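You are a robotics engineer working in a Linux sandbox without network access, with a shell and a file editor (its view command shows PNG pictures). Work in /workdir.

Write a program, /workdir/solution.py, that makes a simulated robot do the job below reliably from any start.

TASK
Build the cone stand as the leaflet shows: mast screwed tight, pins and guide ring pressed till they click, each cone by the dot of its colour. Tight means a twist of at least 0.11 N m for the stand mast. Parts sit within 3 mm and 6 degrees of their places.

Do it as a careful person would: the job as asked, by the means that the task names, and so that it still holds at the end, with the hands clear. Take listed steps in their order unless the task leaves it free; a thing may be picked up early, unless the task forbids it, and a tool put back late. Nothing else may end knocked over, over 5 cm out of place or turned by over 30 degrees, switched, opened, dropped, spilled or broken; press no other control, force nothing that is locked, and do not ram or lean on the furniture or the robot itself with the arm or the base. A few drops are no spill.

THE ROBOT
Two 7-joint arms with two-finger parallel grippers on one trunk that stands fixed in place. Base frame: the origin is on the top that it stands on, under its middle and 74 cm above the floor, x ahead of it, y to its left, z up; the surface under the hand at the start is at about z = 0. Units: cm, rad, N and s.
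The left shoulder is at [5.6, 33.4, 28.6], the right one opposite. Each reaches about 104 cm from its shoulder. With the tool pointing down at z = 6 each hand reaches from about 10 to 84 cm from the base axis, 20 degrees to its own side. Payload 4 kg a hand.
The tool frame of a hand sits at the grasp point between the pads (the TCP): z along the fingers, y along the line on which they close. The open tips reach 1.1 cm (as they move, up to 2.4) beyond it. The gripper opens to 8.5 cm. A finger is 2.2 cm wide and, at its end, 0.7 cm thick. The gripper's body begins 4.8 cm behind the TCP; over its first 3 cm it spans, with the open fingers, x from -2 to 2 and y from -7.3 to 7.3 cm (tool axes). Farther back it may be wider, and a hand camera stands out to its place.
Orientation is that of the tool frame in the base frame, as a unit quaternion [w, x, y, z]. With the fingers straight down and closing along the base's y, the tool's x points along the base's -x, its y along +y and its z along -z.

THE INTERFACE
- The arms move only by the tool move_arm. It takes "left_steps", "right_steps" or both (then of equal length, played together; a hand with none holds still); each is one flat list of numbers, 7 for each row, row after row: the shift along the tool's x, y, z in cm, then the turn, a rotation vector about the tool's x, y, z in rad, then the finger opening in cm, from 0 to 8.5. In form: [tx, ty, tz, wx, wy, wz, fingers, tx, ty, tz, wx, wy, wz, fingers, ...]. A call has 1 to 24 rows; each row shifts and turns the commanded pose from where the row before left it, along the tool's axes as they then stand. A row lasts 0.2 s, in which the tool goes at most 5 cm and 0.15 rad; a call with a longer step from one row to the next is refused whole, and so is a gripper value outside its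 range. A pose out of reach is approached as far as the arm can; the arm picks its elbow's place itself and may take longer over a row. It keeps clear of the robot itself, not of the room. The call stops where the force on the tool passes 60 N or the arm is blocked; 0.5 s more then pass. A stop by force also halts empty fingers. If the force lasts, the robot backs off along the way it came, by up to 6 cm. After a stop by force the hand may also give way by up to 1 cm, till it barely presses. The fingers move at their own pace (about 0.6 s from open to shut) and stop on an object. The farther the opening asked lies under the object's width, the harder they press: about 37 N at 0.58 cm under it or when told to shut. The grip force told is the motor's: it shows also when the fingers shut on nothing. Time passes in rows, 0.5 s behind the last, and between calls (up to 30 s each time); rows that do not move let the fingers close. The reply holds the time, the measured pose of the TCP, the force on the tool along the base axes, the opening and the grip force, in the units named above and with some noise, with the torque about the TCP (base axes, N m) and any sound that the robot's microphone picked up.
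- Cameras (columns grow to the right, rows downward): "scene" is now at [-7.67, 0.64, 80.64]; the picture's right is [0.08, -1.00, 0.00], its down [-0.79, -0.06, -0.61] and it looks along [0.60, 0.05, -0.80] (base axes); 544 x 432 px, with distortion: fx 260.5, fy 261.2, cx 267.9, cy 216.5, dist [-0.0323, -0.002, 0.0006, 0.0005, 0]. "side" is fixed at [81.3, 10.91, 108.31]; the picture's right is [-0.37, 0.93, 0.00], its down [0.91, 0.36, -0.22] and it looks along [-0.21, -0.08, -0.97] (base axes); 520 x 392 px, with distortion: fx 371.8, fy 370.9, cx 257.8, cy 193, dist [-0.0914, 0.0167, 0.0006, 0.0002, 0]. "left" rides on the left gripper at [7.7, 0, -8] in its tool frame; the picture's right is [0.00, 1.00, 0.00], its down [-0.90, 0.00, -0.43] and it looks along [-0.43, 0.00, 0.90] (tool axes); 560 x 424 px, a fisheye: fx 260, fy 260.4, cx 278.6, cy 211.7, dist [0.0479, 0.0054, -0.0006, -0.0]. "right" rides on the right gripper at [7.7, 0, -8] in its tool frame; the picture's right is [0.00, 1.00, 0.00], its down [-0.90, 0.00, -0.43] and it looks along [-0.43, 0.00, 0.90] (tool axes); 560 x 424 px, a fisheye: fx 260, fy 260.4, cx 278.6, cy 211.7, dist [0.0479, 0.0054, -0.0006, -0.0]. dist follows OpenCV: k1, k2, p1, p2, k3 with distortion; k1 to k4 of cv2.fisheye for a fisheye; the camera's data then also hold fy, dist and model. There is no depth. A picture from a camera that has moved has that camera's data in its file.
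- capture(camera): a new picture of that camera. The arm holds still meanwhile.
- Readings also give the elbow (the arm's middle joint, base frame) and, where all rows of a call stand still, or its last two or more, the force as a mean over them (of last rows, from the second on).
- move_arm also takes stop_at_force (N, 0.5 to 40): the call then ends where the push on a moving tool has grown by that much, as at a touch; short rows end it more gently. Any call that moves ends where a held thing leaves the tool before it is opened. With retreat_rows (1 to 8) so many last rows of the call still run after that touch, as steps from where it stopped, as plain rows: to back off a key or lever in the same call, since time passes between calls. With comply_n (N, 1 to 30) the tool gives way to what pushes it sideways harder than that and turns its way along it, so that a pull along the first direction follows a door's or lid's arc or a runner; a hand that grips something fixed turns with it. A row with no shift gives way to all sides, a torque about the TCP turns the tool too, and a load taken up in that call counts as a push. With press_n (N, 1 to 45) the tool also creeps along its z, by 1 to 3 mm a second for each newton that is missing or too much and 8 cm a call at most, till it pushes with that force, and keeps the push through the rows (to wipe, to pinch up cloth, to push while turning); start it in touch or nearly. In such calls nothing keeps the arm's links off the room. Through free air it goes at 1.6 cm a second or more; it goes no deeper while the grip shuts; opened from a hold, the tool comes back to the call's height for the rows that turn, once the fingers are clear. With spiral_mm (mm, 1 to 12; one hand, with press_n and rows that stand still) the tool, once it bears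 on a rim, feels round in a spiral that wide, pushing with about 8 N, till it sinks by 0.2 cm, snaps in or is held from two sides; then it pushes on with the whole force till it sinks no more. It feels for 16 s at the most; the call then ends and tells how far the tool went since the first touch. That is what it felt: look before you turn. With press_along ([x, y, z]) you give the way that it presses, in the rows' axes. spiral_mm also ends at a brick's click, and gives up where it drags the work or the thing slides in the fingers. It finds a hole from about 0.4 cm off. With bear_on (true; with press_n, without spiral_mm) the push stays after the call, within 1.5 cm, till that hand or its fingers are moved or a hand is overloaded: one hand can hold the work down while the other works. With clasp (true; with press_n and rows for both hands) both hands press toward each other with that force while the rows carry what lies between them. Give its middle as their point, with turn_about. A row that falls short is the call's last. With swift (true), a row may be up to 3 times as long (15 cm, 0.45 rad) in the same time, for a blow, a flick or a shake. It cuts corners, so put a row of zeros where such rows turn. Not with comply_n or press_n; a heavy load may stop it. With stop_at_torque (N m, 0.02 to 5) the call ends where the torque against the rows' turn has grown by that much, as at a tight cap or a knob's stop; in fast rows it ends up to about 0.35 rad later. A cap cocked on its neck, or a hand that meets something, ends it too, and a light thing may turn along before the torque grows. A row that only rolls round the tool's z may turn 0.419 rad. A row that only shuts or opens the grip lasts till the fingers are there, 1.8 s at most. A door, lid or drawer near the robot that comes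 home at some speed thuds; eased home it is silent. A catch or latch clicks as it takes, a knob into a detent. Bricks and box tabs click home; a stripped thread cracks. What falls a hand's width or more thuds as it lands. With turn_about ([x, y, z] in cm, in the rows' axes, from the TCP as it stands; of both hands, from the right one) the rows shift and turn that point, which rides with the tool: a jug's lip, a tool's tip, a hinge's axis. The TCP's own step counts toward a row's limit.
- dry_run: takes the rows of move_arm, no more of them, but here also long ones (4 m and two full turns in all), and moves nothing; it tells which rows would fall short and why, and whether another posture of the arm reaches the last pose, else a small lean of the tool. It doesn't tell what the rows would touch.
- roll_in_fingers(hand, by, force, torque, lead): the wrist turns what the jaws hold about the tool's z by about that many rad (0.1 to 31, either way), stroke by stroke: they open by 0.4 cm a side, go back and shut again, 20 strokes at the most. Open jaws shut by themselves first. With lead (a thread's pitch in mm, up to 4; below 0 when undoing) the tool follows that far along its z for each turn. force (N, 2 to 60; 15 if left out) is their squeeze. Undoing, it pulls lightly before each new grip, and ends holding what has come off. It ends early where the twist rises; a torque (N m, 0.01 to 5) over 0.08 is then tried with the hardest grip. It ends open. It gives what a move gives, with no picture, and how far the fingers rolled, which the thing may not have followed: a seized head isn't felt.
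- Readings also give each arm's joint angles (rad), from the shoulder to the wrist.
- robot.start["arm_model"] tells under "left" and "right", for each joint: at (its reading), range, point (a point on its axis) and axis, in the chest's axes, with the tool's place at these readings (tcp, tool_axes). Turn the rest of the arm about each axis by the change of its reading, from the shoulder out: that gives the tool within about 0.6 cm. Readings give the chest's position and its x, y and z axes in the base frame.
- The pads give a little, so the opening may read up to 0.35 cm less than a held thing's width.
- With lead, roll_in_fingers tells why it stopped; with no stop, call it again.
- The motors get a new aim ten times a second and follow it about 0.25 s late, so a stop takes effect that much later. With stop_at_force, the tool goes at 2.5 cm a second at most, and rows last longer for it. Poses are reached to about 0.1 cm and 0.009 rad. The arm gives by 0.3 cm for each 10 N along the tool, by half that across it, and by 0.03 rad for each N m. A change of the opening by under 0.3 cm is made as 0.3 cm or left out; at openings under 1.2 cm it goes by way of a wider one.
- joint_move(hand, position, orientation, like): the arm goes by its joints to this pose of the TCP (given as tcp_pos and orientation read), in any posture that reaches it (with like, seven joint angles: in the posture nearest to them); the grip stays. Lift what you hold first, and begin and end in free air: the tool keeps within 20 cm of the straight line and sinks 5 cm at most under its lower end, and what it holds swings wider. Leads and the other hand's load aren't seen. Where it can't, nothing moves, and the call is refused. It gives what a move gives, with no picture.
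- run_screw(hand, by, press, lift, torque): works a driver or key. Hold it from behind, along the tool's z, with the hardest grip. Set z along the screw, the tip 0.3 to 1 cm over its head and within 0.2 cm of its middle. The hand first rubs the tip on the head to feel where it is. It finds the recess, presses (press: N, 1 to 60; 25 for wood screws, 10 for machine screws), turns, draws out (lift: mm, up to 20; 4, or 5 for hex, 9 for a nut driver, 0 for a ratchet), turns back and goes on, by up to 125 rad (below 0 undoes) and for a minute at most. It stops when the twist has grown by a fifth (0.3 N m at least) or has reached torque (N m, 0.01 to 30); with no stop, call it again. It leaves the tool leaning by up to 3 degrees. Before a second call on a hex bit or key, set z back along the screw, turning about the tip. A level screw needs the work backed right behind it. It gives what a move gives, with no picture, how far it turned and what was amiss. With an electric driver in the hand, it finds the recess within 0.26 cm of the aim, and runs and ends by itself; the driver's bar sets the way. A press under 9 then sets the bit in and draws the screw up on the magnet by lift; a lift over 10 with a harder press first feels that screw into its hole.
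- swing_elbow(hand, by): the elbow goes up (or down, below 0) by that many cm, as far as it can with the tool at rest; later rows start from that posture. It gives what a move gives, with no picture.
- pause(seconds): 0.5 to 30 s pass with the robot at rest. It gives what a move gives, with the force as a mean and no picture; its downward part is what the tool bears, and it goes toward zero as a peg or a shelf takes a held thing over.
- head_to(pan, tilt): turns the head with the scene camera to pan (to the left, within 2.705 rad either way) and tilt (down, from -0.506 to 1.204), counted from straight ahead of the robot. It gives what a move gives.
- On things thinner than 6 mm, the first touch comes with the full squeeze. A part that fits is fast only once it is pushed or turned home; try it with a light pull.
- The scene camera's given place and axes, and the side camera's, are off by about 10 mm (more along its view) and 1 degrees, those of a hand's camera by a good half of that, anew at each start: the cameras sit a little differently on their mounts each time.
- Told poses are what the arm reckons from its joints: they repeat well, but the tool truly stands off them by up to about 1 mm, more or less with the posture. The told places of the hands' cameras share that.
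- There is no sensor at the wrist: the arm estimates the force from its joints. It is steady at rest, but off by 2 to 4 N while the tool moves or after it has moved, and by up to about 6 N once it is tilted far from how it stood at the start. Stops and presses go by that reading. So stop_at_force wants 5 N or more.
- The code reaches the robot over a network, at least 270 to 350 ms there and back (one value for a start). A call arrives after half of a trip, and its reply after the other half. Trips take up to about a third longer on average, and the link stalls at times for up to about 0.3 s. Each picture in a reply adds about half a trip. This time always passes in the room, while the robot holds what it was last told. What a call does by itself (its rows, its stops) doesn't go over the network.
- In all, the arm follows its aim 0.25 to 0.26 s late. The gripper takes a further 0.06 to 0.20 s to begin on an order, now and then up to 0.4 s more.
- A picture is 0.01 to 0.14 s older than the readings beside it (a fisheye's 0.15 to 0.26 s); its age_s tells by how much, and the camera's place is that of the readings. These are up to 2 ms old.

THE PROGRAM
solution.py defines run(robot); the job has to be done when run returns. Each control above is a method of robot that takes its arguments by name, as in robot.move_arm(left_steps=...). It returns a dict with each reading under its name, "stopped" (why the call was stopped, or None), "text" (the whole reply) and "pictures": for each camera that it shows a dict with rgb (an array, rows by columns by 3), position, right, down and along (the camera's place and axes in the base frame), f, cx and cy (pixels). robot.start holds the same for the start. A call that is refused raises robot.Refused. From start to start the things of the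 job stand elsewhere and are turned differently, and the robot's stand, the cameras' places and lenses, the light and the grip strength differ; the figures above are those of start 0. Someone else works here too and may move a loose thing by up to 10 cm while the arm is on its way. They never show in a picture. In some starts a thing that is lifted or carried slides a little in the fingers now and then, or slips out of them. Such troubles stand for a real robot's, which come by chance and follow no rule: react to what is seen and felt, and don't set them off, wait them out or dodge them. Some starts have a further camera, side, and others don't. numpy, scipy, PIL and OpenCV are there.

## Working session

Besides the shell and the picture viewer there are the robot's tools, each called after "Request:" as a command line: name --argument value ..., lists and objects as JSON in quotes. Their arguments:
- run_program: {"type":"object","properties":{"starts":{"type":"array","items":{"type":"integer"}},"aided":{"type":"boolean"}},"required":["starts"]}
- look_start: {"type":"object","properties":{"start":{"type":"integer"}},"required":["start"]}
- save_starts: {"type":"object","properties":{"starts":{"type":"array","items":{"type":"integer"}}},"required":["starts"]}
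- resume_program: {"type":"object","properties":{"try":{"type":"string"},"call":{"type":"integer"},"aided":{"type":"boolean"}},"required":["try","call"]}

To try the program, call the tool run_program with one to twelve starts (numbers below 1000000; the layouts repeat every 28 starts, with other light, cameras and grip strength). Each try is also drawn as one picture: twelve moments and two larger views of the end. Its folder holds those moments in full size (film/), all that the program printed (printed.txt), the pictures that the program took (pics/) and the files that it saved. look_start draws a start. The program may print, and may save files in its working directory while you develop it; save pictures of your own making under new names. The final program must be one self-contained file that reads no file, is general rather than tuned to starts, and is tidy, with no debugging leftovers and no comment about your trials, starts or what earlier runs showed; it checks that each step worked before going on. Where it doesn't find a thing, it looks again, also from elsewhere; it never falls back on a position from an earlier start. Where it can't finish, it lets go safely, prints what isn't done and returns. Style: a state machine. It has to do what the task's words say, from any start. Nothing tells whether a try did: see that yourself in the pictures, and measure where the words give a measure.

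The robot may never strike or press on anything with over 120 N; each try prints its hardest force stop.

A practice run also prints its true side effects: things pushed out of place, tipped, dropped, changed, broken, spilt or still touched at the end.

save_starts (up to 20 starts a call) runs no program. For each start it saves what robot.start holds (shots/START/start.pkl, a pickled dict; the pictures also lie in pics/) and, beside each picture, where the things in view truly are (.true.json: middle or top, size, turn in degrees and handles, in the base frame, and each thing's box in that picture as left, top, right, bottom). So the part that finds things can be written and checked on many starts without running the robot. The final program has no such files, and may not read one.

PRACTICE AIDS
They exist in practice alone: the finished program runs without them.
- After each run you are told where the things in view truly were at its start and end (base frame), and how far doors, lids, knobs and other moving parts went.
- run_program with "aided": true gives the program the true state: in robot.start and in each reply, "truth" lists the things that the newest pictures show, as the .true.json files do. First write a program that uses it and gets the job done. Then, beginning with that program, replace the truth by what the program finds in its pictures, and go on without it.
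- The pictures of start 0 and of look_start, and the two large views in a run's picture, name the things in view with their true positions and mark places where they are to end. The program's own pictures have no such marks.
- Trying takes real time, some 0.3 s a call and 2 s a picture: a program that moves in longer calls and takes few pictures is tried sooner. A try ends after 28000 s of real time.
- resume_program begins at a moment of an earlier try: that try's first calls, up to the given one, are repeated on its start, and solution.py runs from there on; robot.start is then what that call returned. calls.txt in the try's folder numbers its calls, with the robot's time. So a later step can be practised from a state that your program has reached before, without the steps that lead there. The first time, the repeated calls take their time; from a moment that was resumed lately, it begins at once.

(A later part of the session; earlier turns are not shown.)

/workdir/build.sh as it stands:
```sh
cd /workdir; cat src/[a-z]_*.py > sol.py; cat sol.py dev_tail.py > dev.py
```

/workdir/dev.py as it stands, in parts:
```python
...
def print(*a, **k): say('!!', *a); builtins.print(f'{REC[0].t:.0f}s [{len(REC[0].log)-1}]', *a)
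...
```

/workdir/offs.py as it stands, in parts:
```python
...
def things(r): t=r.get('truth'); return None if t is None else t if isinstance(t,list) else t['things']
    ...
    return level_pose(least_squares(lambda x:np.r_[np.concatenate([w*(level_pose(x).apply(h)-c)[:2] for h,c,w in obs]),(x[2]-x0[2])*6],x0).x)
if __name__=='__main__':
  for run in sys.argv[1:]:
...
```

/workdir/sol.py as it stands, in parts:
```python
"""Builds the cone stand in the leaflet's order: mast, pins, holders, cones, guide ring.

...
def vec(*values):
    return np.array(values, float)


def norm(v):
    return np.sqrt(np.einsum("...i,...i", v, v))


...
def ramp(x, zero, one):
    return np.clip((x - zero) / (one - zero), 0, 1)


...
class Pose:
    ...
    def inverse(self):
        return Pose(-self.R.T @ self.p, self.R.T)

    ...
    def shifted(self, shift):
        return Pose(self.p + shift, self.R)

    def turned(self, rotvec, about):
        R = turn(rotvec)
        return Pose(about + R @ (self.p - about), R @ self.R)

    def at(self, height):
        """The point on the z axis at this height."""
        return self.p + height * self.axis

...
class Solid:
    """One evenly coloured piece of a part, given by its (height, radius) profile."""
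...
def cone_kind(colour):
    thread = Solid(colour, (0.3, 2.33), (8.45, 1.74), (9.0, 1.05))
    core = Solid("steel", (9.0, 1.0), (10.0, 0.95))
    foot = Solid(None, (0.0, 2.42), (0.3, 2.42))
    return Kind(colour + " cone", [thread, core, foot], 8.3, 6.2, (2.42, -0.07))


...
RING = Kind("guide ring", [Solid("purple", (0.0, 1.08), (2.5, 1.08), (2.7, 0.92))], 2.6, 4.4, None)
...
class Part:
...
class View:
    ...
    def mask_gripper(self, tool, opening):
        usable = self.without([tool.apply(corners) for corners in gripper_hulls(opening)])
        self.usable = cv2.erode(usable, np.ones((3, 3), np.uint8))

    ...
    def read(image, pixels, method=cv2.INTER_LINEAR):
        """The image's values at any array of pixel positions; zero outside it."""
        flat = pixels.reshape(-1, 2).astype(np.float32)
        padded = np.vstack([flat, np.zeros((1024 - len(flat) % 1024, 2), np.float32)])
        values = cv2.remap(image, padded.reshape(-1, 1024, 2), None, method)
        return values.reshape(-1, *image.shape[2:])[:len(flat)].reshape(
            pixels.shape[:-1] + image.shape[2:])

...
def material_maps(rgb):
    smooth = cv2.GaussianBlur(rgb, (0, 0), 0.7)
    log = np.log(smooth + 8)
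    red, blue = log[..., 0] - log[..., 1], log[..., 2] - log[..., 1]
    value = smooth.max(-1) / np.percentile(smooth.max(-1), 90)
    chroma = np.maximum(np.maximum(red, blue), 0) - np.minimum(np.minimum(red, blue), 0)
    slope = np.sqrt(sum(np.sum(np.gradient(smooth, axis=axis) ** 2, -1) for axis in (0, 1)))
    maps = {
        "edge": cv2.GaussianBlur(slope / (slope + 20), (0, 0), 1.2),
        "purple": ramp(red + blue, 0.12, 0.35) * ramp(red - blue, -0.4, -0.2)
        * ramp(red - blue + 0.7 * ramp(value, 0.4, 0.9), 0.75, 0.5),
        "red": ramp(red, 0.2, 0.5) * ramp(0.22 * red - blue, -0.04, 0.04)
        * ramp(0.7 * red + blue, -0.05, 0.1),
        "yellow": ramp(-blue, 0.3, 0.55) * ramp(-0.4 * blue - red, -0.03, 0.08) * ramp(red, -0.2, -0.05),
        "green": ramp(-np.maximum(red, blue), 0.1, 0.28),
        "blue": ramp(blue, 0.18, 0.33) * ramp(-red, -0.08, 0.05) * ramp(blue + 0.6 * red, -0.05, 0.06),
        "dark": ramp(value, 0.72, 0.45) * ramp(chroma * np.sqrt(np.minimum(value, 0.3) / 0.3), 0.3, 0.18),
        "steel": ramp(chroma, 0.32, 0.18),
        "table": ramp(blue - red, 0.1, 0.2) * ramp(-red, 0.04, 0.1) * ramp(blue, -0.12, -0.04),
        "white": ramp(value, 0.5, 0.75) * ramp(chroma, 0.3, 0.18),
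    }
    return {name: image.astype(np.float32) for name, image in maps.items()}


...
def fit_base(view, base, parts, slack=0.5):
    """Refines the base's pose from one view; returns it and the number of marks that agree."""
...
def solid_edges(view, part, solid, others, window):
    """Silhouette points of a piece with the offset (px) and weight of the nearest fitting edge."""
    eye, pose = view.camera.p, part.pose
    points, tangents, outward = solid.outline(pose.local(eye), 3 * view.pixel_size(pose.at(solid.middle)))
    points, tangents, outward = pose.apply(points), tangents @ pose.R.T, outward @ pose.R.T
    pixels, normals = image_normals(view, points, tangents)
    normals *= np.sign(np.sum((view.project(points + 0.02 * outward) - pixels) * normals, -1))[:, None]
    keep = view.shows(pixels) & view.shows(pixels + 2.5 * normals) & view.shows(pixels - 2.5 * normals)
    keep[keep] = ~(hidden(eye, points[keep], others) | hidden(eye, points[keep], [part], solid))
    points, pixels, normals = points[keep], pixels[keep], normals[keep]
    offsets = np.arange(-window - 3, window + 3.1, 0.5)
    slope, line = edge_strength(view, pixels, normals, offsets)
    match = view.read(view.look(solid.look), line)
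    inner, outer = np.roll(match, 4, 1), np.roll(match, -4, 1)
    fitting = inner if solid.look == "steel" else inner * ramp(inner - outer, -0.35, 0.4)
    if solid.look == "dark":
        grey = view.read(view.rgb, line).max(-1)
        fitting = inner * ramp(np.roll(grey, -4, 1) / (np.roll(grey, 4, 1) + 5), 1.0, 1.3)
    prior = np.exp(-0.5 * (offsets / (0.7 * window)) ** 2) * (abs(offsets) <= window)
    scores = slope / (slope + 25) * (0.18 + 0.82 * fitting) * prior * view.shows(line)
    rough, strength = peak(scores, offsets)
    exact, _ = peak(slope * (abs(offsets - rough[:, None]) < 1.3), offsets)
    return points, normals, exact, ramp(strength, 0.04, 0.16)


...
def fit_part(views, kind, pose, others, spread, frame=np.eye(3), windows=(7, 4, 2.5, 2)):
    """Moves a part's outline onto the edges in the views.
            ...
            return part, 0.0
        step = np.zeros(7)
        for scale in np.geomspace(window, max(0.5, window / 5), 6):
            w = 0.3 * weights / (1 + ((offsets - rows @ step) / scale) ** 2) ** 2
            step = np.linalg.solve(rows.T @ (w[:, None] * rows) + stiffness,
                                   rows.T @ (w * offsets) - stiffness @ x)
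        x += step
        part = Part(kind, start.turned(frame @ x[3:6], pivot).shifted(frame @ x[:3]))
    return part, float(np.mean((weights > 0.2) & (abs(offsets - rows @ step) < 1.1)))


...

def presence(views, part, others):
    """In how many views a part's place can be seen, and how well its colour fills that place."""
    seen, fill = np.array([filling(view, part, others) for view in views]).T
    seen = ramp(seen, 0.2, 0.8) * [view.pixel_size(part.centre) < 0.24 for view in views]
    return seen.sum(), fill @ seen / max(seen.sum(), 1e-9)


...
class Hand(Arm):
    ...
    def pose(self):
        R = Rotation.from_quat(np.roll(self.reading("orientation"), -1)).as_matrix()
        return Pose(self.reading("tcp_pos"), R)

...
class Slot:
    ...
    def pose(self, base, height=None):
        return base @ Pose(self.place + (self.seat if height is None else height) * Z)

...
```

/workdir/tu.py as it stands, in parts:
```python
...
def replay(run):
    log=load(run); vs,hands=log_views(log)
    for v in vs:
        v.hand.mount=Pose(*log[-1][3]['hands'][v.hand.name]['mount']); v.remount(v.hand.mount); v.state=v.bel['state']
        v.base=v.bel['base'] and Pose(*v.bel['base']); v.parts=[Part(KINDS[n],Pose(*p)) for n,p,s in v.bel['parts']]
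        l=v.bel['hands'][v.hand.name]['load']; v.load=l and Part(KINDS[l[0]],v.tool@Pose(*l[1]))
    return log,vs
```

View /workdir/v.png

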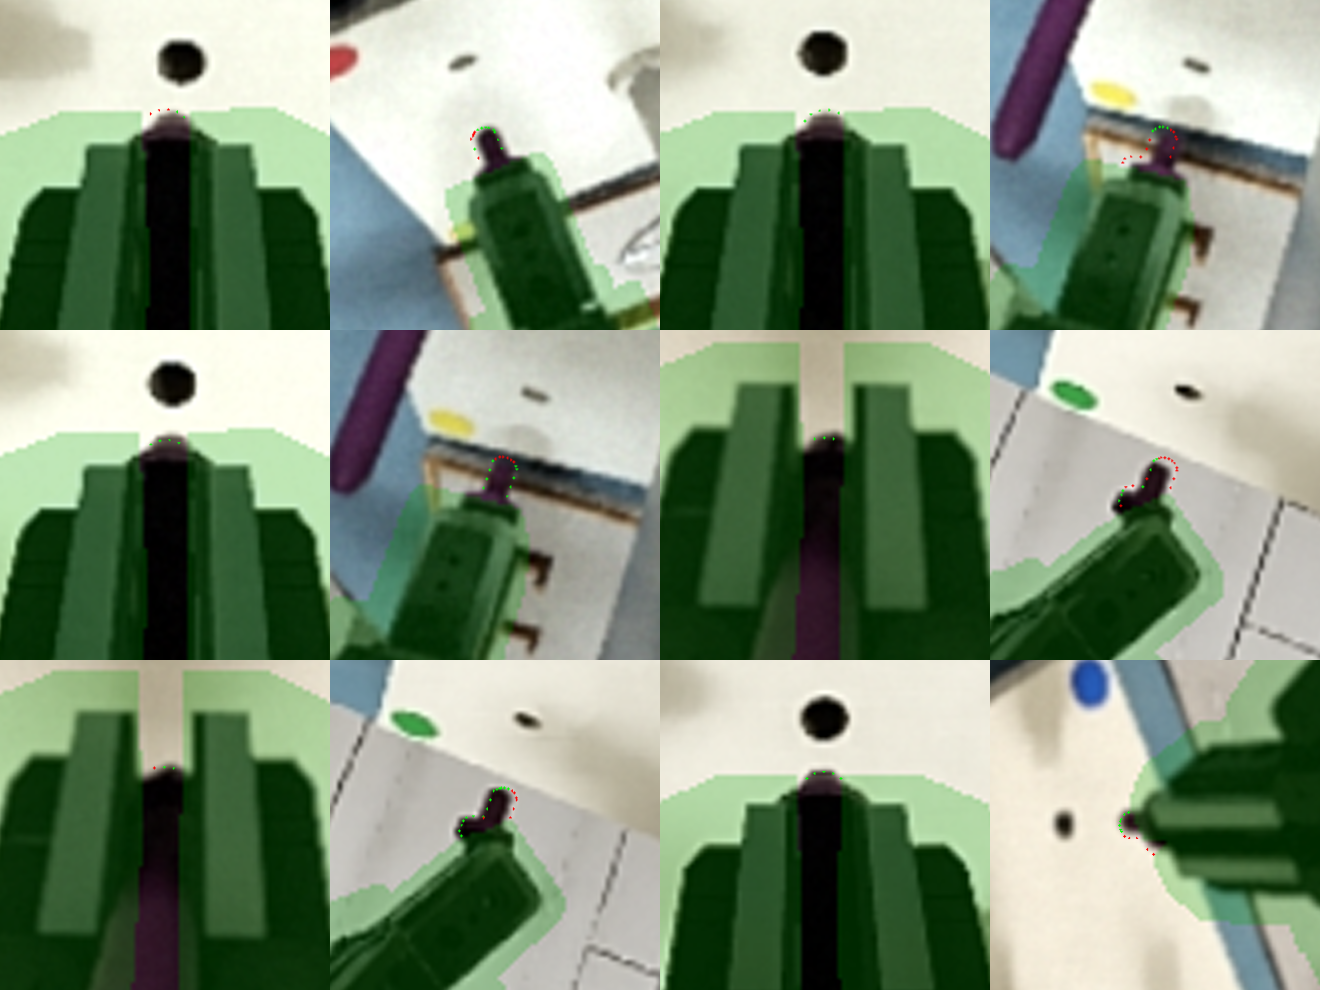

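```bash
cd /workdir; export OMP_NUM_THREADS=1 OPENBLAS_NUM_THREADS=1; cat > ed.py <<'E'
def sub(f,a,b):
    f='src/'+[x for x in __import__('os').listdir('src') if x.startswith(f+'_')][0] if len(f)==1 else f
    s=open(f).read(); assert s.count(a)==1,(f,a,s.count(a)); open(f,'w').write(s.replace(a,b))
E
python - <<'E'
from ed import sub
sub('a','''(8.45, 1.74), (9.0, 1.05))
    core = Solid("steel", (9.0, 1.0), (10.0, 0.95))
''','''(8.45, 1.74), (9.0, 1.0))
    core = Solid("steel", (9.0, 0.93), (9.99, 0.87))
    bore = Solid("shade", (9.99, 0.59), (10.0, 0.59))
''')
sub('a','[thread, core, foot]','[thread, core, bore, foot]')
sub('b','''        "table": ramp''','''        "shade": ramp(chroma, 0.5, 0.3),
        "table": ramp''')
sub('b','if solid.look == "dark":','if solid.look in ("dark", "shade"):')
sub('c','''def presence(views''','''def fit_held(views, part, tool, others):
    """Refits a part that may have slid or swivelled between the pads; also gives the matching share."""
    kind, pivot = part.kind, tool.at(0.5)
    spread = [0.08, 0.015, 0.2, 0.004, 0.012, 0.03 if kind is RING else 1e-3]
    best = fit_part(views, kind, part.pose, others, spread, tool.R)
    slides = [(along * part.pose.axis, 0) for along in (-1.2, -0.8, -0.4, 0.4)]
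    slides += [(across * tool.R[:, 0], 0) for across in (-0.35, 0.35)]
    slides += [(0 * Z, angle) for angle in vec(-2, -1, 1, 2) * 0.4 / norm(part.pose.p - pivot)]
    for _ in range(3):
        starts = [best[0].pose.turned(angle * tool.R[:, 1], pivot).shifted(shift) for shift, angle in slides]
        rival = max((fit_part(views, kind, start, others, spread, tool.R) for start in starts),
                    key=lambda fit: fit[1])
        if rival[1] < best[1] + 0.06:
            break
        best = rival
    return best


def presence(views''')
E
sh build.sh; cat > t23.py <<'E'
from offs import *
import collections
NM={'mast':'mast','pin':'pin','holder':'holder','guide ring':'ring'}
def cases(runs):
  for run in runs:
    log,vs=replay(run)
    for i,v in enumerate(vs):
        if v.state=='examine' and v.hand.name==v.bel['hand']:
            V=[v]; w=vs[i+1]
            if w.state=='examine' and w.hand is not v.hand:
                w.mask_gripper(v.tool,v.opening); b,n=fit_base(w,w.base,w.parts+[v.load])
                if n>=2: w.camera=w.base@b.inverse()@w.camera
                V.append(w)
            k=v.load.kind; T=[t for t in things(v.reply) if NM.get(k.name,k.name.split()[0]+' rayon') in t['name']]
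            if not T: continue
            t=min(T,key=lambda t:norm(v.load.centre-t['centre']))
            yield run,V,v.load,vec(*t['centre'])
if __name__=='__main__':
  rng=np.random.default_rng(0); R=collections.defaultdict(list)
  for run,V,load,c in cases(sys.argv[1:]):
    v=V[0]; k=load.kind; nm=k.name.split()[-1]+str(len(V)); t=time.time()
    f,sh=fit_held(V,load,v.tool,v.parts); t=time.time()-t
    out=f'{run[-2:]} {nm} prior {(v.tool.R.T@(load.centre-c)).round(2)} fit {(v.tool.R.T@(f.centre-c)).round(2)} foot moved {(v.tool.R.T@(f.pose.p-load.pose.p)).round(2)} sh {sh:.2f} {t:.1f}s |'
    for j in range(3):
        p=f.pose.turned(rng.normal()*0.5/norm(f.pose.p-v.tool.p)*v.tool.R[:,1],v.tool.at(.5)).shifted(rng.uniform(-.2,1.1)*f.pose.axis+rng.normal()*0.15*v.tool.R[:,0])
        g,s2=fit_held(V,Part(k,p),v.tool,v.parts); e=g.pose.p-f.pose.p
        out+=f' {norm(e[:2]):.2f},{e[2]:.2f},{s2:.2f}'
    print(out)
E
(python t23.py 015_start29 > o1.txt & python t23.py 015_start30 > o2.txt; wait); cat o1.txt o2.txt
```

```text
29 mast2 prior [-0.12 -0.01 -0.04] fit [-0.06  0.01 -0.01] foot moved [0.13 0.03 0.03] sh 0.93 0.6s | 0.00,0.02,0.90 0.01,-0.01,0.93 0.02,-0.04,0.91
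29 pin2 prior [ 0.07 -0.05  0.02] fit [ 0.04 -0.04  0.01] foot moved [-0.04  0.   -0.  ] sh 1.00 0.5s | 0.04,0.02,0.93 0.05,-0.05,1.00 0.05,-0.05,0.94
29 pin2 prior [-0.01 -0.01  0.04] fit [ 0.   -0.01 -0.01] foot moved [ 0.01  0.   -0.04] sh 1.00 0.5s | 0.05,0.04,1.00 0.53,0.85,0.90 0.06,-0.05,1.00
29 pin2 prior [ 0.05 -0.05 -0.01] fit [-0.02 -0.05  0.09] foot moved [-0.1  0.   0.1] sh 0.83 0.8s | 0.02,0.11,0.74 0.03,0.11,0.74 0.51,0.78,0.88
29 pin2 prior [-0.04 -0.04  0.05] fit [-0.04 -0.04  0.01] foot moved [-0.    0.   -0.04] sh 1.00 0.3s | 0.03,0.00,0.93 1.67,0.77,0.50 0.70,1.05,0.88
29 holder1 prior [-0.03  0.01 -0.01] fit [-0.03  0.02  0.03] foot moved [0.   0.01 0.04] sh 0.68 0.3s | 0.05,0.19,0.72 0.04,0.23,0.72 0.10,0.47,0.71
29 holder1 prior [-0.07 -0.06  0.1 ] fit [-0.07 -0.05  0.09] foot moved [-0.01  0.01 -0.01] sh 0.87 0.3s | 0.07,0.20,0.86 0.04,-0.11,0.88 0.05,0.19,0.89
29 holder1 prior [-0.01  0.02  0.02] fit [-0.02  0.03 -0.01] foot moved [-0.02  0.02 -0.02] sh 0.70 0.5s | 0.05,0.05,0.72 0.09,0.38,0.73 0.00,0.02,0.70
29 holder1 prior [0.   0.01 0.02] fit [0.02 0.02 0.04] foot moved [0.02 0.01 0.03] sh 0.75 0.4s | 0.18,-0.01,0.77 0.09,0.06,0.78 0.01,0.00,0.77
29 cone1 prior [-0.02 -0.07 -0.07] fit [ 0.02 -0.08  0.06] foot moved [ 0.08 -0.03  0.13] sh 0.88 0.6s | 0.23,-0.05,0.88 0.23,0.04,0.88 0.07,-0.01,0.87
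29 cone1 prior [ 0.08 -0.06 -0.09] fit [-0.06 -0.1   0.18] foot moved [-0.06 -0.1   0.27] sh 0.89 1.4s | 0.06,0.02,0.91 0.02,-0.01,0.88 0.07,-0.05,0.91
29 cone1 prior [ 0.04 -0.03 -0.09] fit [ 0.08 -0.06 -0.02] foot moved [ 0.08 -0.06  0.06] sh 0.79 0.6s | 0.02,0.13,0.77 0.05,0.10,0.78 0.03,0.13,0.78
29 cone1 prior [-0.06 -0.07 -0.05] fit [ 0.01 -0.09  0.03] foot moved [ 0.12 -0.06  0.08] sh 0.81 0.5s | 0.14,-0.08,0.85 0.20,0.01,0.79 0.07,0.04,0.84
29 ring1 prior [-0.02 -0.    0.05] fit [-0.02  0.01  0.05] foot moved [-0.    0.02 -0.01] sh 0.95 0.4s | 0.02,0.08,0.93 0.02,-0.17,0.87 0.07,-0.12,0.92
30 mast2 prior [ 0.29  0.02 -0.19] fit [ 0.03  0.01 -0.16] foot moved [-0.44 -0.01  0.04] sh 0.88 0.9s | 0.01,0.02,0.87 0.01,-0.04,0.88 0.01,-0.09,0.88
30 pin2 prior [0.09 0.14 0.04] fit [ 0.05  0.14 -0.  ] foot moved [-0.06  0.   -0.05] sh 1.00 0.3s | 0.03,-0.02,1.00 0.01,-0.03,1.00 0.07,0.03,0.95
30 pin2 prior [0.16 0.15 0.04] fit [ 0.14  0.15 -0.16] foot moved [-0.03 -0.   -0.2 ] sh 0.89 0.5s | 0.04,-0.02,0.89 0.58,0.75,0.91 0.03,0.03,1.00
30 pin2 prior [-0.02  0.11  0.04] fit [ 0.04  0.1  -0.15] foot moved [ 0.07 -0.01 -0.2 ] sh 0.89 0.6s | 0.09,-0.03,0.89 0.03,-0.00,1.00 0.02,0.04,0.95
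30 pin2 prior [ 0.18 -0.04  0.07] fit [ 0.15 -0.04 -0.08] foot moved [-0.03  0.   -0.14] sh 1.00 0.3s | 0.06,-0.05,1.00 1.75,0.67,0.30 0.72,1.05,1.00
30 pin1 prior [-0.05  0.09  0.17] fit [-0.09  0.09  0.05] foot moved [-0.05  0.   -0.12] sh 1.00 0.1s | 0.12,0.18,0.90 0.21,0.31,1.00 0.23,0.21,1.00
30 holder1 prior [-0.03 -0.04  0.06] fit [-0.07 -0.05  0.07] foot moved [-0.04 -0.    0.01] sh 0.92 0.3s | 0.08,0.17,0.94 0.02,-0.16,0.92 0.04,0.20,0.92
30 holder1 prior [0.02 0.01 0.07] fit [-0.1   0.01  0.42] foot moved [-0.15 -0.    0.35] sh 0.58 0.4s | 0.13,-0.02,0.59 0.32,0.97,0.50 0.12,-0.16,0.58
30 holder1 prior [-0.08  0.02  0.08] fit [-0.25  0.03  0.27] foot moved [-0.02  0.01  0.18] sh 0.73 0.5s | 0.02,0.47,0.71 0.01,0.00,0.73 0.03,-0.01,0.68
30 holder1 prior [ 0.02 -0.07 -0.04] fit [-0.08 -0.08  0.4 ] foot moved [-0.13 -0.    0.44] sh 0.62 0.3s | 0.18,-0.06,0.61 0.14,0.17,0.60 0.00,0.32,0.64
30 cone1 prior [-0.04 -0.06 -0.12] fit [ 0.01 -0.09 -0.05] foot moved [ 0.09 -0.07  0.07] sh 0.89 0.5s | 0.24,-0.12,0.87 0.14,0.11,0.83 0.13,-0.23,0.87
30 cone1 prior [-0.01 -0.01 -0.13] fit [-0.08 -0.01  0.01] foot moved [-0.08  0.    0.13] sh 0.81 0.5s | 0.18,0.07,0.90 0.18,-0.15,0.89 0.20,-0.25,0.90
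30 cone2 prior [-0.01 -0.07 -0.59] fit [ 0.05 -0.11 -0.17] foot moved [ 0.03 -0.11  0.42] sh 0.80 1.5s | 0.06,-0.01,0.79 0.02,-0.05,0.78 0.05,-0.05,0.83
30 cone1 prior [ 0.04  0.02 -0.2 ] fit [ 0.08  0.04 -0.1 ] foot moved [0.1  0.01 0.1 ] sh 0.70 0.6s | 0.02,-0.05,0.73 0.07,-0.05,0.69 0.75,-0.02,0.71
30 ring1 prior [0.05 0.16 0.14] fit [0.01 0.17 0.07] foot moved [-0.05  0.01 -0.07] sh 0.96 0.4s | 0.05,-0.05,0.92 0.03,0.01,0.89 0.00,-0.05,0.94
```

```bash
cd /workdir; export OMP_NUM_THREADS=1 OPENBLAS_NUM_THREADS=1; python - <<'E'
from ed import sub
s=open('src/c_search.py').read(); a=s.index('def fit_held'); b=s.index('def presence')
s=s[:a]+'''def fit_held(views, part, tool, others):
    """Refits a part in the fingers. Gives the part, the matching share, and whether it has slid."""
    kind, pivot = part.kind, tool.at(0.5)
    spread = vec(0.15, 0.015, 0.2, 0.004, 0.02, 0.03 if kind is RING else 1e-3)
    firm = spread * (1 if len(views) > 1 else vec(0.1, 0.5, 0.3, 0.3, 0.1, 1))
    best = first = fit_part(views, kind, part.pose, others, firm, tool.R)
    slides = [(along * part.pose.axis, 0) for along in (-1.2, -0.8, -0.4, 0.4)]
    slides += [(across * tool.R[:, 0], 0) for across in (-0.35, 0.35)]
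    slides += [(0 * Z, angle) for angle in vec(-2, -1, 0, 1, 2) * 0.4 / norm(part.pose.p - pivot)]
    for gain in (0.1, 0.03, 0.03):
        starts = [best[0].pose.turned(angle * tool.R[:, 1], pivot).shifted(shift) for shift, angle in slides]
        rival = max((fit_part(views, kind, start, others, spread, tool.R) for start in starts),
                    key=lambda fit: fit[1])
        if rival[1] < best[1] + gain:
            break
        best = rival
    return *best, best is not first


'''+s[b:]
open('src/c_search.py','w').write(s)
sub('b','float(np.mean((weights > 0.2) & (abs(offsets - rows @ step) < 1.1)))','np.sum((weights > 0.2) & (abs(offsets - rows @ step) < 1.1)) / (len(offsets) + 6)')
sub('t23.py','f,sh=','f,sh,sl='); sub('t23.py','g,s2=','g,s2,s3='); sub('t23.py','{sh:.2f} {t:.1f}s','{sh:.2f} {"SLID" if sl else ""}'); sub('t23.py','{s2:.2f}','{s2:.2f}{"s" if s3 else ""}')
sub('t23.py',"prior {(v.tool.R.T@(load.centre-c)).round(2)} ","")
E
sh build.sh; (python t23.py 015_start29 015_start31 > o1.txt & python t23.py 015_start30 015_start36 > o2.txt; wait); cat o1.txt o2.txt | sort -k2,2 -s | sed 's/foot moved//'
```

```text
29 cone1 fit [-0.01 -0.07  0.05]  [ 0.01 -0.01  0.12] sh 0.84  | 0.15,-0.02,0.86s 0.13,0.01,0.86s 0.09,-0.03,0.85s
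29 cone1 fit [-0.06 -0.09  0.2 ]  [-0.02 -0.09  0.28] sh 0.88 SLID | 0.04,0.01,0.87s 0.01,0.04,0.87s 0.04,-0.01,0.87s
29 cone1 fit [-0.03 -0.05  0.12]  [ 0.06 -0.05  0.2 ] sh 0.79 SLID | 0.03,0.15,0.78s 0.05,0.13,0.77 0.52,0.14,0.72
29 cone1 fit [-0.06 -0.06  0.04]  [-0.    0.01  0.09] sh 0.71  | 0.13,-0.02,0.80s 0.14,-0.10,0.83s 0.12,-0.09,0.83s
31 cone1 fit [-0.   -0.01 -0.08]  [-0.01 -0.01  0.06] sh 0.80  | 0.08,-0.21,0.83s 0.13,-0.09,0.83s 0.09,-0.08,0.84s
31 cone1 fit [ 0.06 -0.   -0.17]  [ 0.    0.   -0.05] sh 0.75  | 0.01,-0.12,0.80s 0.01,-0.12,0.79s 0.08,-0.32,0.80s
30 cone1 fit [ 0.03 -0.09 -0.08]  [ 0.11 -0.07  0.04] sh 0.87 SLID | 0.20,-0.07,0.85s 0.03,-0.06,0.85s 0.08,-0.19,0.85s
30 cone1 fit [-0.01 -0.01 -0.04]  [0.   0.   0.08] sh 0.73  | 0.09,-0.20,0.83s 0.09,-0.06,0.79s 0.09,-0.04,0.77s
30 cone1 fit [ 0.14  0.04 -0.17]  [0.14 0.02 0.03] sh 0.71 SLID | 0.02,-0.13,0.72s 0.07,-0.07,0.74s 0.09,-0.03,0.74s
36 cone1 fit [-0.08 -0.02  0.12]  [ 0.16 -0.01  0.04] sh 0.87 SLID | 0.04,-0.03,0.87s 0.03,-0.08,0.84s 0.06,-0.02,0.87s
36 cone1 fit [ 0.09  0.02 -0.11]  [ 0.18 -0.01  0.05] sh 0.79 SLID | 0.01,-0.01,0.80s 0.07,0.20,0.80s 0.04,-0.07,0.76s
36 cone1 fit [-0.01 -0.04 -0.08]  [0.01 0.01 0.01] sh 0.73  | 0.13,-0.19,0.85s 0.50,0.12,0.75 0.13,-0.06,0.84s
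36 cone1 fit [-0.12 -0.04  0.17]  [ 0.05 -0.07  0.17] sh 0.85 SLID | 0.09,0.25,0.83s 0.02,-0.02,0.85s 0.03,0.07,0.84s
31 cone2 fit [-0.03 -0.03  0.01]  [ 0.06 -0.01  0.01] sh 0.78  | 0.01,-0.01,0.80s 0.01,0.01,0.78 0.01,0.00,0.78
31 cone2 fit [-0.12  0.02 -0.02]  [-0.02 -0.02  0.1 ] sh 0.84  | 0.14,-0.02,0.84 0.15,-0.03,0.84 0.04,-0.02,0.85s
30 cone2 fit [ 0.02 -0.09 -0.13]  [ 0.02 -0.05  0.46] sh 0.74  | 0.06,0.03,0.77 0.06,-0.03,0.80s 0.06,-0.02,0.80
29 holder1 fit [-0.03  0.02  0.02]  [0.   0.   0.04] sh 0.65  | 0.13,0.23,0.66 0.05,0.21,0.66s 0.06,0.35,0.67s
29 holder1 fit [-0.07 -0.06  0.09]  [-0.    0.   -0.01] sh 0.80  | 0.08,0.38,0.83s 0.02,0.26,0.82s 0.06,0.19,0.82
29 holder1 fit [-0.01  0.02 -0.  ]  [-0.    0.   -0.02] sh 0.63  | 0.01,0.14,0.67s 0.11,0.42,0.68s 0.04,0.32,0.67s
29 holder1 fit [0.01 0.01 0.06]  [0.01 0.   0.04] sh 0.71  | 0.20,0.03,0.76s 0.07,0.04,0.74s 0.02,0.01,0.68
31 holder1 fit [ 0.01  0.01 -0.04]  [-0.01 -0.   -0.04] sh 0.82  | 0.04,0.04,0.84s 0.05,0.02,0.84s 0.14,-0.02,0.83
31 holder1 fit [ 0.05 -0.01 -0.15]  [-0.02  0.   -0.07] sh 0.58  | 0.11,0.17,0.63s 0.25,-0.14,0.60s 0.18,-0.24,0.58s
31 holder1 fit [ 0.03 -0.02 -0.05]  [-0.01  0.   -0.07] sh 0.59  | 0.02,0.13,0.64s 0.05,0.31,0.65s 0.05,-0.00,0.62s
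31 holder1 fit [ 0.02  0.04 -0.17]  [-0.01 -0.   -0.05] sh 0.64  | 0.11,-0.04,0.64s 0.13,-0.07,0.67s 0.06,0.15,0.65s
30 holder1 fit [-0.04 -0.05  0.03]  [-0.01 -0.   -0.02] sh 0.86  | 0.03,0.07,0.85s 0.04,0.01,0.86s 0.05,0.21,0.85
30 holder1 fit [ 0.01  0.01 -0.02]  [-0.02  0.   -0.09] sh 0.60  | 0.03,0.39,0.55s 0.12,0.60,0.62s 0.20,-0.29,0.54s
30 holder1 fit [-0.08  0.02  0.05]  [-0.01  0.   -0.04] sh 0.66  | 0.14,0.69,0.63s 0.13,0.64,0.63s 0.02,0.03,0.67s
30 holder1 fit [ 0.01 -0.07 -0.06]  [-0.01  0.   -0.02] sh 0.61  | 0.07,0.03,0.60s 0.02,0.28,0.58s 0.03,0.15,0.58s
36 holder1 fit [ 0.02  0.03 -0.02]  [-0.    0.01 -0.03] sh 0.78  | 0.13,-0.13,0.83s 0.10,-0.06,0.83s 0.03,-0.00,0.82s
36 holder1 fit [-0.08  0.06 -0.  ]  [-0.01  0.   -0.05] sh 0.57  | 0.18,-0.40,0.59s 0.08,-0.07,0.61s 0.13,-0.08,0.58s
36 holder1 fit [-0.08  0.01  0.06]  [-0.01  0.   -0.02] sh 0.79  | 0.03,-0.16,0.81s 0.03,-0.13,0.81s 0.10,0.01,0.81s
36 holder1 fit [ 0.01 -0.02  0.03]  [-0.01  0.   -0.01] sh 0.56  | 0.05,0.68,0.65s 0.02,0.96,0.64s 0.03,0.51,0.63s
29 mast2 fit [-0.06  0.01 -0.  ]  [0.14 0.03 0.03] sh 0.90  | 0.00,0.01,0.88 0.01,-0.02,0.89s 0.01,-0.03,0.88s
31 mast2 fit [-0.08 -0.04 -0.09]  [-0.03 -0.05  0.09] sh 0.82  | 0.00,0.08,0.85s 0.00,0.09,0.83s 0.01,-0.03,0.82s
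30 mast2 fit [ 0.02  0.01 -0.12]  [-0.44 -0.01  0.07] sh 0.85  | 0.00,0.01,0.84 0.00,-0.04,0.85s 0.00,-0.04,0.85s
36 mast2 fit [-0.03  0.04 -0.08]  [0.   0.04 0.03] sh 0.76  | 0.01,0.02,0.77 0.00,-0.00,0.77s 0.00,0.03,0.77s
30 pin1 fit [-0.44  0.09  0.19]  [-0.04  0.   -0.04] sh 0.70 SLID | 0.28,0.37,0.70s 0.77,0.99,0.53 0.51,0.96,0.00
36 pin1 fit [-0.09 -0.01  0.08]  [-0.    0.   -0.04] sh 0.61  | 0.06,-0.04,0.68s 0.39,-0.50,0.68s 1.10,1.22,0.00
36 pin1 fit [-0.09 -0.07  0.09]  [-0.01  0.   -0.04] sh 0.81  | 0.10,-0.09,0.81s 0.01,-0.04,0.79s 0.09,0.11,0.80s
29 pin2 fit [ 0.03 -0.04  0.01]  [-0.04  0.   -0.  ] sh 0.84  | 0.01,0.01,0.84s 0.04,-0.03,0.81s 0.03,-0.02,0.84s
29 pin2 fit [-0.   -0.01 -0.01]  [ 0.02  0.   -0.04] sh 0.78  | 0.03,0.03,0.76 0.05,0.09,0.76s 0.06,0.06,0.71
29 pin2 fit [-0.01 -0.05  0.03]  [-0.08 -0.    0.04] sh 0.58  | 0.01,0.06,0.63s 0.05,0.03,0.61 0.01,-0.05,0.64s
29 pin2 fit [-0.05 -0.04  0.01]  [-0.    0.   -0.04] sh 0.57  | 0.65,1.00,0.50s 1.88,1.14,0.47s 1.64,0.62,0.48s
31 pin2 fit [-0.06  0.08  0.03]  [ 0.05  0.   -0.12] sh 0.79  | 0.01,0.05,0.79s 0.03,0.00,0.79s 0.03,-0.03,0.79s
31 pin2 fit [-0.09  0.01 -0.09]  [-0.02  0.   -0.04] sh 0.83  | 0.02,-0.04,0.80s 0.01,0.04,0.83 0.01,0.02,0.83
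31 pin2 fit [ 0.41  0.14 -0.05]  [-0.    0.01 -0.04] sh 0.76 SLID | 0.00,-0.01,0.68 0.01,0.05,0.73s 0.78,1.36,0.00
31 pin2 fit [ 0.09 -0.01  0.03]  [ 0.06  0.   -0.07] sh 0.73  | 0.01,0.03,0.70 0.02,-0.04,0.73s 1.87,1.23,0.43s
31 pin2 fit [0.34 0.06 0.24]  [-0.44 -0.    0.13] sh 0.67 SLID | 0.44,0.60,0.59 0.26,0.10,0.74s 0.25,-0.04,0.58
30 pin2 fit [ 0.04  0.14 -0.  ]  [-0.07  0.   -0.04] sh 0.75  | 0.02,0.02,0.75s 0.05,-0.01,0.75s 0.02,0.07,0.76s
30 pin2 fit [ 0.14  0.15 -0.19]  [-0.02 -0.   -0.23] sh 0.75 SLID | 0.04,0.00,0.71s 0.18,-0.41,0.56s 0.09,0.46,0.59s
30 pin2 fit [ 0.05  0.1  -0.17]  [ 0.08 -0.01 -0.22] sh 0.75 SLID | 0.05,0.03,0.71s 0.05,0.02,0.71s 0.01,0.04,0.72s
30 pin2 fit [ 0.15 -0.04 -0.07]  [-0.03  0.   -0.14] sh 0.71  | 0.04,-0.02,0.71s 1.00,0.50,0.18 0.06,-0.01,0.70s
36 pin2 fit [-0.01  0.01  0.01]  [ 0.02  0.   -0.16] sh 0.78  | 0.02,0.03,0.78 0.00,0.03,0.79 0.02,0.02,0.79
36 pin2 fit [-0.05 -0.03  0.01]  [ 0.08  0.   -0.14] sh 0.81  | 0.02,0.07,0.70 0.02,-0.05,0.82s 0.07,0.02,0.81s
36 pin2 fit [-0.06 -0.09  0.07]  [ 0.07  0.01 -0.12] sh 0.86  | 0.02,0.06,0.84 0.00,0.02,0.86s 0.03,0.02,0.85
36 pin2 fit [-0.02 -0.02 -0.05]  [ 0.08 -0.   -0.25] sh 0.63  | 0.01,0.02,0.73s 0.05,0.03,0.70s 0.09,0.00,0.70s
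36 pin2 fit [-0.07 -0.03  0.09]  [0.04 0.   0.16] sh 0.62 SLID | 0.14,0.20,0.71s 0.18,0.16,0.65s 0.11,0.07,0.62s
29 ring1 fit [-0.02 -0.    0.05]  [ 0.  0. -0.] sh 0.87  | 0.04,0.15,0.87s 0.03,0.11,0.88s 0.56,1.84,0.63s
31 ring1 fit [-0.04  0.02 -0.  ]  [-0.   -0.   -0.01] sh 0.82  | 0.01,-0.00,0.86s 0.01,0.19,0.85s 0.05,0.05,0.86s
30 ring1 fit [0.04 0.17 0.04]  [-0.01  0.   -0.1 ] sh 0.88  | 0.06,-0.05,0.90s 0.04,-0.03,0.91s 0.04,-0.08,0.87s
36 ring1 fit [0.01 0.05 0.04]  [-0.01  0.   -0.02] sh 0.87  | 0.03,-0.02,0.90s 0.06,-0.12,0.89s 0.20,-0.10,0.83
```

```bash
cd /workdir; cat src/d_planning.py
```

```text
# ---------------------------------------------------------------------------- room to move

UPPER_ARM, FOREARM, WRIST = 42.1, 31.4, 30.95
SHOULDERS = {"left": vec(5.6, 33.4, 28.6), "right": vec(5.6, -33.4, 28.6)}
ROBOT_BALLS = vec(*[(5.6, side * 33.2, z, 6.5) for side in (-1, 1) for z in range(2, 30, 4)],
                  *[(0, 0, z, 5.0) for z in range(2, 60, 4)])
TRAVEL_GAP = 2.4


class Obstacles:
    """Groups of balls (x, y, z, radius) and convex blocks (their planes) to keep clear of."""

    def __init__(self, groups, blocks):
        self.groups, self.blocks = groups, blocks

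    def gaps(self, balls):
        """For each set of balls, the narrowest gap between it and any obstacle, up to 5."""
        centres, radii = balls.reshape(-1, 4)[:, :3], balls[..., 3].ravel()
        nearest = radii + 5
        middles = np.array([group[:, :3].mean(0) for group in self.groups])
        for group, middle, away in zip(self.groups, middles, cdist(middles, centres)):
            near = away - (norm(group[:, :3] - middle) + group[:, 3]).max() < nearest
            distances = (cdist(group[:, :3], centres[near]) - group[:, 3:]).min(0)
            nearest[near] = np.minimum(nearest[near], distances)
        for planes in self.blocks:
            nearest = np.minimum(nearest, (planes[:, :3] @ centres.T + planes[:, 3:]).max(0))
        return (nearest - radii).reshape(balls.shape[:-1]).min(-1)


def block(corners, padding=0.0):
    """Planes along the faces of a convex body, and more of them that round off its edges."""
    faces = np.unique(ConvexHull(corners).equations[:, :3].round(4), axis=0)
    normals = np.vstack([faces, Z])
    sums = np.array([a + b + c for a, b, c in itertools.combinations_with_replacement(normals, 3)])
    normals = unit(sums[norm(sums) > 0.3])
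    return np.c_[normals, -(corners @ normals.T).max(0) - padding]


def below(height):
    return vec((0, 0, 1, -height))


def rotations(q):
    """Tool rotations of coordinates (x, y, z, lean about x, lean about y, yaw)."""
    return turn(q[:, 3:] * [1, 1, 0]) @ turn(q[:, 5:] * Z) @ DOWN


def poses_of(q):
    return [Pose(p, R) for p, R in zip(q[:, :3], rotations(q))]


def between(start, end, step, turn_step):
    """Evenly spaced coordinates after start, up to end."""
    change = end - start
    count = int(max(norm(change[:3]) / step, (norm(change[3:5]) + abs(change[5])) / turn_step)) + 1
    return start + np.linspace(0, 1, count + 1)[1:, None] * change


class Arm:
    """Where an arm can go. Yaw is unwrapped so that the wrist never passes its stop."""

    def __init__(self, name):
        self.shoulder = SHOULDERS[name]
        self.side = np.sign(self.shoulder[1])

    def facing(self, p, axis):
        """The yaw at which the wrist is untwisted, with the camera away from the shoulder."""
        return bearing(p - WRIST * axis - self.shoulder) + np.pi

    def coordinates(self, poses, twist=0.0):
        p, R = np.array([pose.p for pose in poses]), np.array([pose.R for pose in poses])
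        lean = swing(-Z, R[:, :, 2])
        yaw = bearing((turn(-lean) @ R @ DOWN)[:, :, 0])
        near = self.facing(p, R[:, :, 2]) + twist
        return np.c_[p, lean[:, :2], near + wrap(yaw - near)]

    def twist(self, q):
        return q[:, 5] - self.facing(q[:, :3], rotations(q)[:, :, 2])

    def elbow(self, wrist, swivel):
        span = np.clip(norm(wrist - self.shoulder), 15, UPPER_ARM + FOREARM - 0.5)[:, None]
        along = unit(wrist - self.shoulder)
        out = self.side * unit(np.cross(Z, along))
        up = self.side * np.cross(along, out)
        foot = (span ** 2 + UPPER_ARM ** 2 - FOREARM ** 2) / (2 * span)
        return (self.shoulder + foot * along
                + np.sqrt(UPPER_ARM ** 2 - foot ** 2) * (np.cos(swivel) * up + np.sin(swivel) * out))

    def strain(self, q):
        """0 in a comfortable posture, 1 at the limit of reach or of a joint, or with the upper arm plumb."""
        axis = rotations(q)[:, :, 2]
        wrist = q[:, :3] - WRIST * axis
        span = norm(wrist - self.shoulder)
        bend = np.arccos(np.sum(unit(wrist - self.elbow(wrist, 0.4)) * axis, -1).clip(-1, 1))
        twist = abs(q[:, 5] - self.facing(q[:, :3], axis))
        azimuth = bearing(wrist - self.shoulder)
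        forward = np.sum((self.elbow(wrist, 0.0) - self.shoulder) * heading(azimuth), -1) / UPPER_ARM
        return np.max([(span - 65) / 7.0, (36 - span) / 9, (bend - 1.7) / 0.3, (twist - 1.8) / 0.8,
                       (abs(azimuth) - 1.5) / 0.7, (0.3 - forward) / 0.24, 0 * span], 0)

    def balls(self, q, tool_balls, elbow=None):
        """Balls that fill the hand and the arm's links in each of these postures."""
        R = rotations(q)
        wrist = q[:, :3] - WRIST * R[:, :, 2]
        centres, radii = [q[:, None, :3] + tool_balls[:, :3] @ R.transpose(0, 2, 1)], [tool_balls[:, 3]]
        share = np.linspace(0, 0.75, 4)[:, None]
        for joint in [self.elbow(wrist, s) for s in (0.0, 0.8)] if elbow is None else [elbow[None]]:
            for end in (wrist, self.shoulder):
                centres.append(joint[:, None] + 0.8 * share * (end - joint)[:, None])
                radii.append(np.full(4, 5.0))
        centres = np.concatenate(centres, 1)
        return np.concatenate([centres, np.concatenate(radii)[:, None] + 0 * centres[..., :1]], -1)

    def stance(self, poses, sweep, tool_balls, obstacles):
        """Costs of working at each pose and along sweep from it; infinite where that can't be done."""
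        q = self.coordinates(poses)
        shares = np.linspace(0, 1, int(norm(sweep) / 2.5) + 2)
        samples = q[:, None] + shares[:, None] * np.r_[sweep, 0, 0, 0]
        strain = self.strain(samples.reshape(-1, 6)).reshape(len(q), -1).max(1)
        costs = np.full(len(q), np.inf)
        headroom = np.where(tool_balls[:, 3] < 1, 0.0, np.clip(-0.3 * tool_balls[:, 2], 1.2, 7))
        for i in np.flatnonzero(strain < 1):
            balls = self.balls(samples[i], tool_balls)
            tool = balls[:, :len(tool_balls)]
            fingers = balls[0, :, 3] < 1
            gaps = vec(obstacles.gaps(balls[:, fingers]).min(), obstacles.gaps(balls[:, ~fingers]).min())
            if gaps.min() > 0.25 and np.all(tool[..., 2] - tool[..., 3] >= headroom):
                crowding = 6 * ramp(gaps, vec(1.2, 2.0), 0.25) ** 2 + ramp(gaps, 5, 2) / 3
                costs[i] = 3 * strain[i] ** 2 + crowding @ [0.6, 1]
        return costs


class Router:
    """Finds clear ways between two postures by growing a tree from each of them."""

    SCALE = vec(1, 1, 1, 16, 16, 6)

    def __init__(self, arm, start, goal, tool_balls, obstacles):
        self.arm, self.tool_balls, self.obstacles = arm, tool_balls, obstacles
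        self.ends = np.array([start, goal])
        gaps = obstacles.gaps(arm.balls(self.ends, tool_balls))
        self.end_gaps, self.end_strains = np.minimum(gaps, 0.7 * gaps) - 0.1, arm.strain(self.ends)
        self.random = np.random.default_rng(0)

    def clear(self, q):
        """Near an end, as little room will do as there is at that end."""
        level = self.SCALE * [1, 1, 0.1, 1, 1, 1]
        away = cdist(q * level, self.ends * level)
        free = self.arm.strain(q) <= np.maximum((self.end_strains + 0.15 - 0.004 * away).max(1), 1)
        need = np.minimum((self.end_gaps + 0.1 * away).min(1), TRAVEL_GAP)
        if free.any():
            free[free] = self.obstacles.gaps(self.arm.balls(q[free], self.tool_balls)) >= need[free]
        return free

    def joined(self, a, b):
        return self.clear(between(a, b, 1.2, 0.1)).all()

    def length(self, path):
        return norm(np.diff(path, axis=0) * self.SCALE).sum() + 3 * len(path)

    def grow(self, tree, target):
        """Extends the nearest branch toward the target; returns it and whether it got there."""
        branch = tree[norm((np.array([branch[-1] for branch in tree]) - target) * self.SCALE).argmin()]
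        q = between(branch[-1], target, 1.2, 0.1)
        count = np.r_[self.clear(q), False].argmin()
        if count == len(q) or count > 2:
            branch = branch + [q[-1] if count == len(q) else q[count - 2]]
            tree.append(branch)
        return branch, count == len(q)

    def connect(self):
        trees = [[[end]] for end in self.ends]
        for i in range(600):
            near, far = trees[i % 2], trees[1 - i % 2]
            origin = near[self.random.integers(len(near))][-1]
            turning = self.random.random() ** 2
            scatter = self.random.normal(size=6) * [12, 12, 6, 0.3 * turning, 0.3 * turning, 1.2 * turning]
            lift = vec(0, 0, self.random.uniform(0, 14), 0, 0, 0)
            branch, _ = self.grow(near, origin + lift + scatter * (i % 6 > 1))
            other, met = self.grow(far, branch[-1])
            if met:
                return (branch + other[-2::-1])[::1 - 2 * (i % 2)]
        return None

    def shortened(self, path):
        for _ in range(25 * (len(path) - 2)):
            i, j = np.sort(self.random.integers(len(path) - 1, size=2))
            s, t = np.clip(self.random.uniform([-0.6, 0], [1, 1.6]), 0, 1)
            a, b = path[i] + s * (path[i + 1] - path[i]), path[j] + t * (path[j + 1] - path[j])
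            trial = path[:i + 1] + [a] * bool(s > 0) + [b] * bool(t < 1) + path[j + 1:]
            if i < j and self.length(trial) < self.length(path) - 0.3 and self.joined(a, b):
                path = trial
        return path

    def routes(self):
        """Lists of postures from start to goal, short ones first."""
        if self.joined(*self.ends):
            yield list(self.ends)
        for _ in range(2):
            paths = itertools.takewhile(bool, (self.connect() for _ in range(3)))
            yield from sorted(map(self.shortened, paths), key=self.length)


# ---------------------------------------------------------------------------- grasps

def grasp_pose(kind, height, lean):
    """The tool in a part's frame, with the pads' middle at this height and leaning about their axis."""
    R = turn(lean * Y) @ DOWN
    return Pose(height * Z - (tip_reach(kind.grip_width) - PAD_LENGTH / 2) * R[:, 2], R)


def spun(pose, spins):
    return [pose @ Pose(R=turn(spin * Z)) for spin in spins]


def seat_spins(kind):
    """The turns about its axis that leave an upright part looking the same."""
    return angles(4 if kind is RING else 24)


def grasps(part, height, lean):
    """Ways to take a part at this lean: the tool in the part's frame, and the tool's poses for it."""
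    kind = part.kind
    grasp = grasp_pose(kind, height, lean)
    if part.upright:
        yield grasp, [pose @ grasp for pose in spun(part.pose, seat_spins(kind))]
        return
    level = Pose(part.pose.p, turn(bearing(part.pose.axis) * Z) @ turn(part.pose.tilt * Y))
    support = max(part.pose.at(height)[2] - kind.lying[0] - height * np.sin(kind.lying[1]), 0)
    for frame in spun(level, [0, -0.25, 0.25, np.pi, np.pi - 0.25, np.pi + 0.25]):
        tool = frame @ grasp
        if tool.axis[2] > -0.45:
            continue
        corners = vec(*[(x, side * (opening / 2 + 0.7), tip_reach(opening)) for x in (-1.1, 1.1)
                        for side in (-1, 1) for opening in (kind.grip_width, kind.opening)])
        rise = max(min(support, TRAY_FLOOR) + 0.18 - tool.apply(corners)[:, 2].min(), 0)
        upward = Z - tool.R[2, 1] * tool.R[:, 1]
        tool = tool.shifted(rise * upward / upward[2])
        pad = frame.local(tool.apply(vec(*[(x, 0, tip_reach(kind.grip_width)) for x in (-1.1, 1.1)])))
        if (np.sign(lean) * pad[:, 0]).min() < -0.15:
            yield frame.inverse() @ tool, [tool]
```

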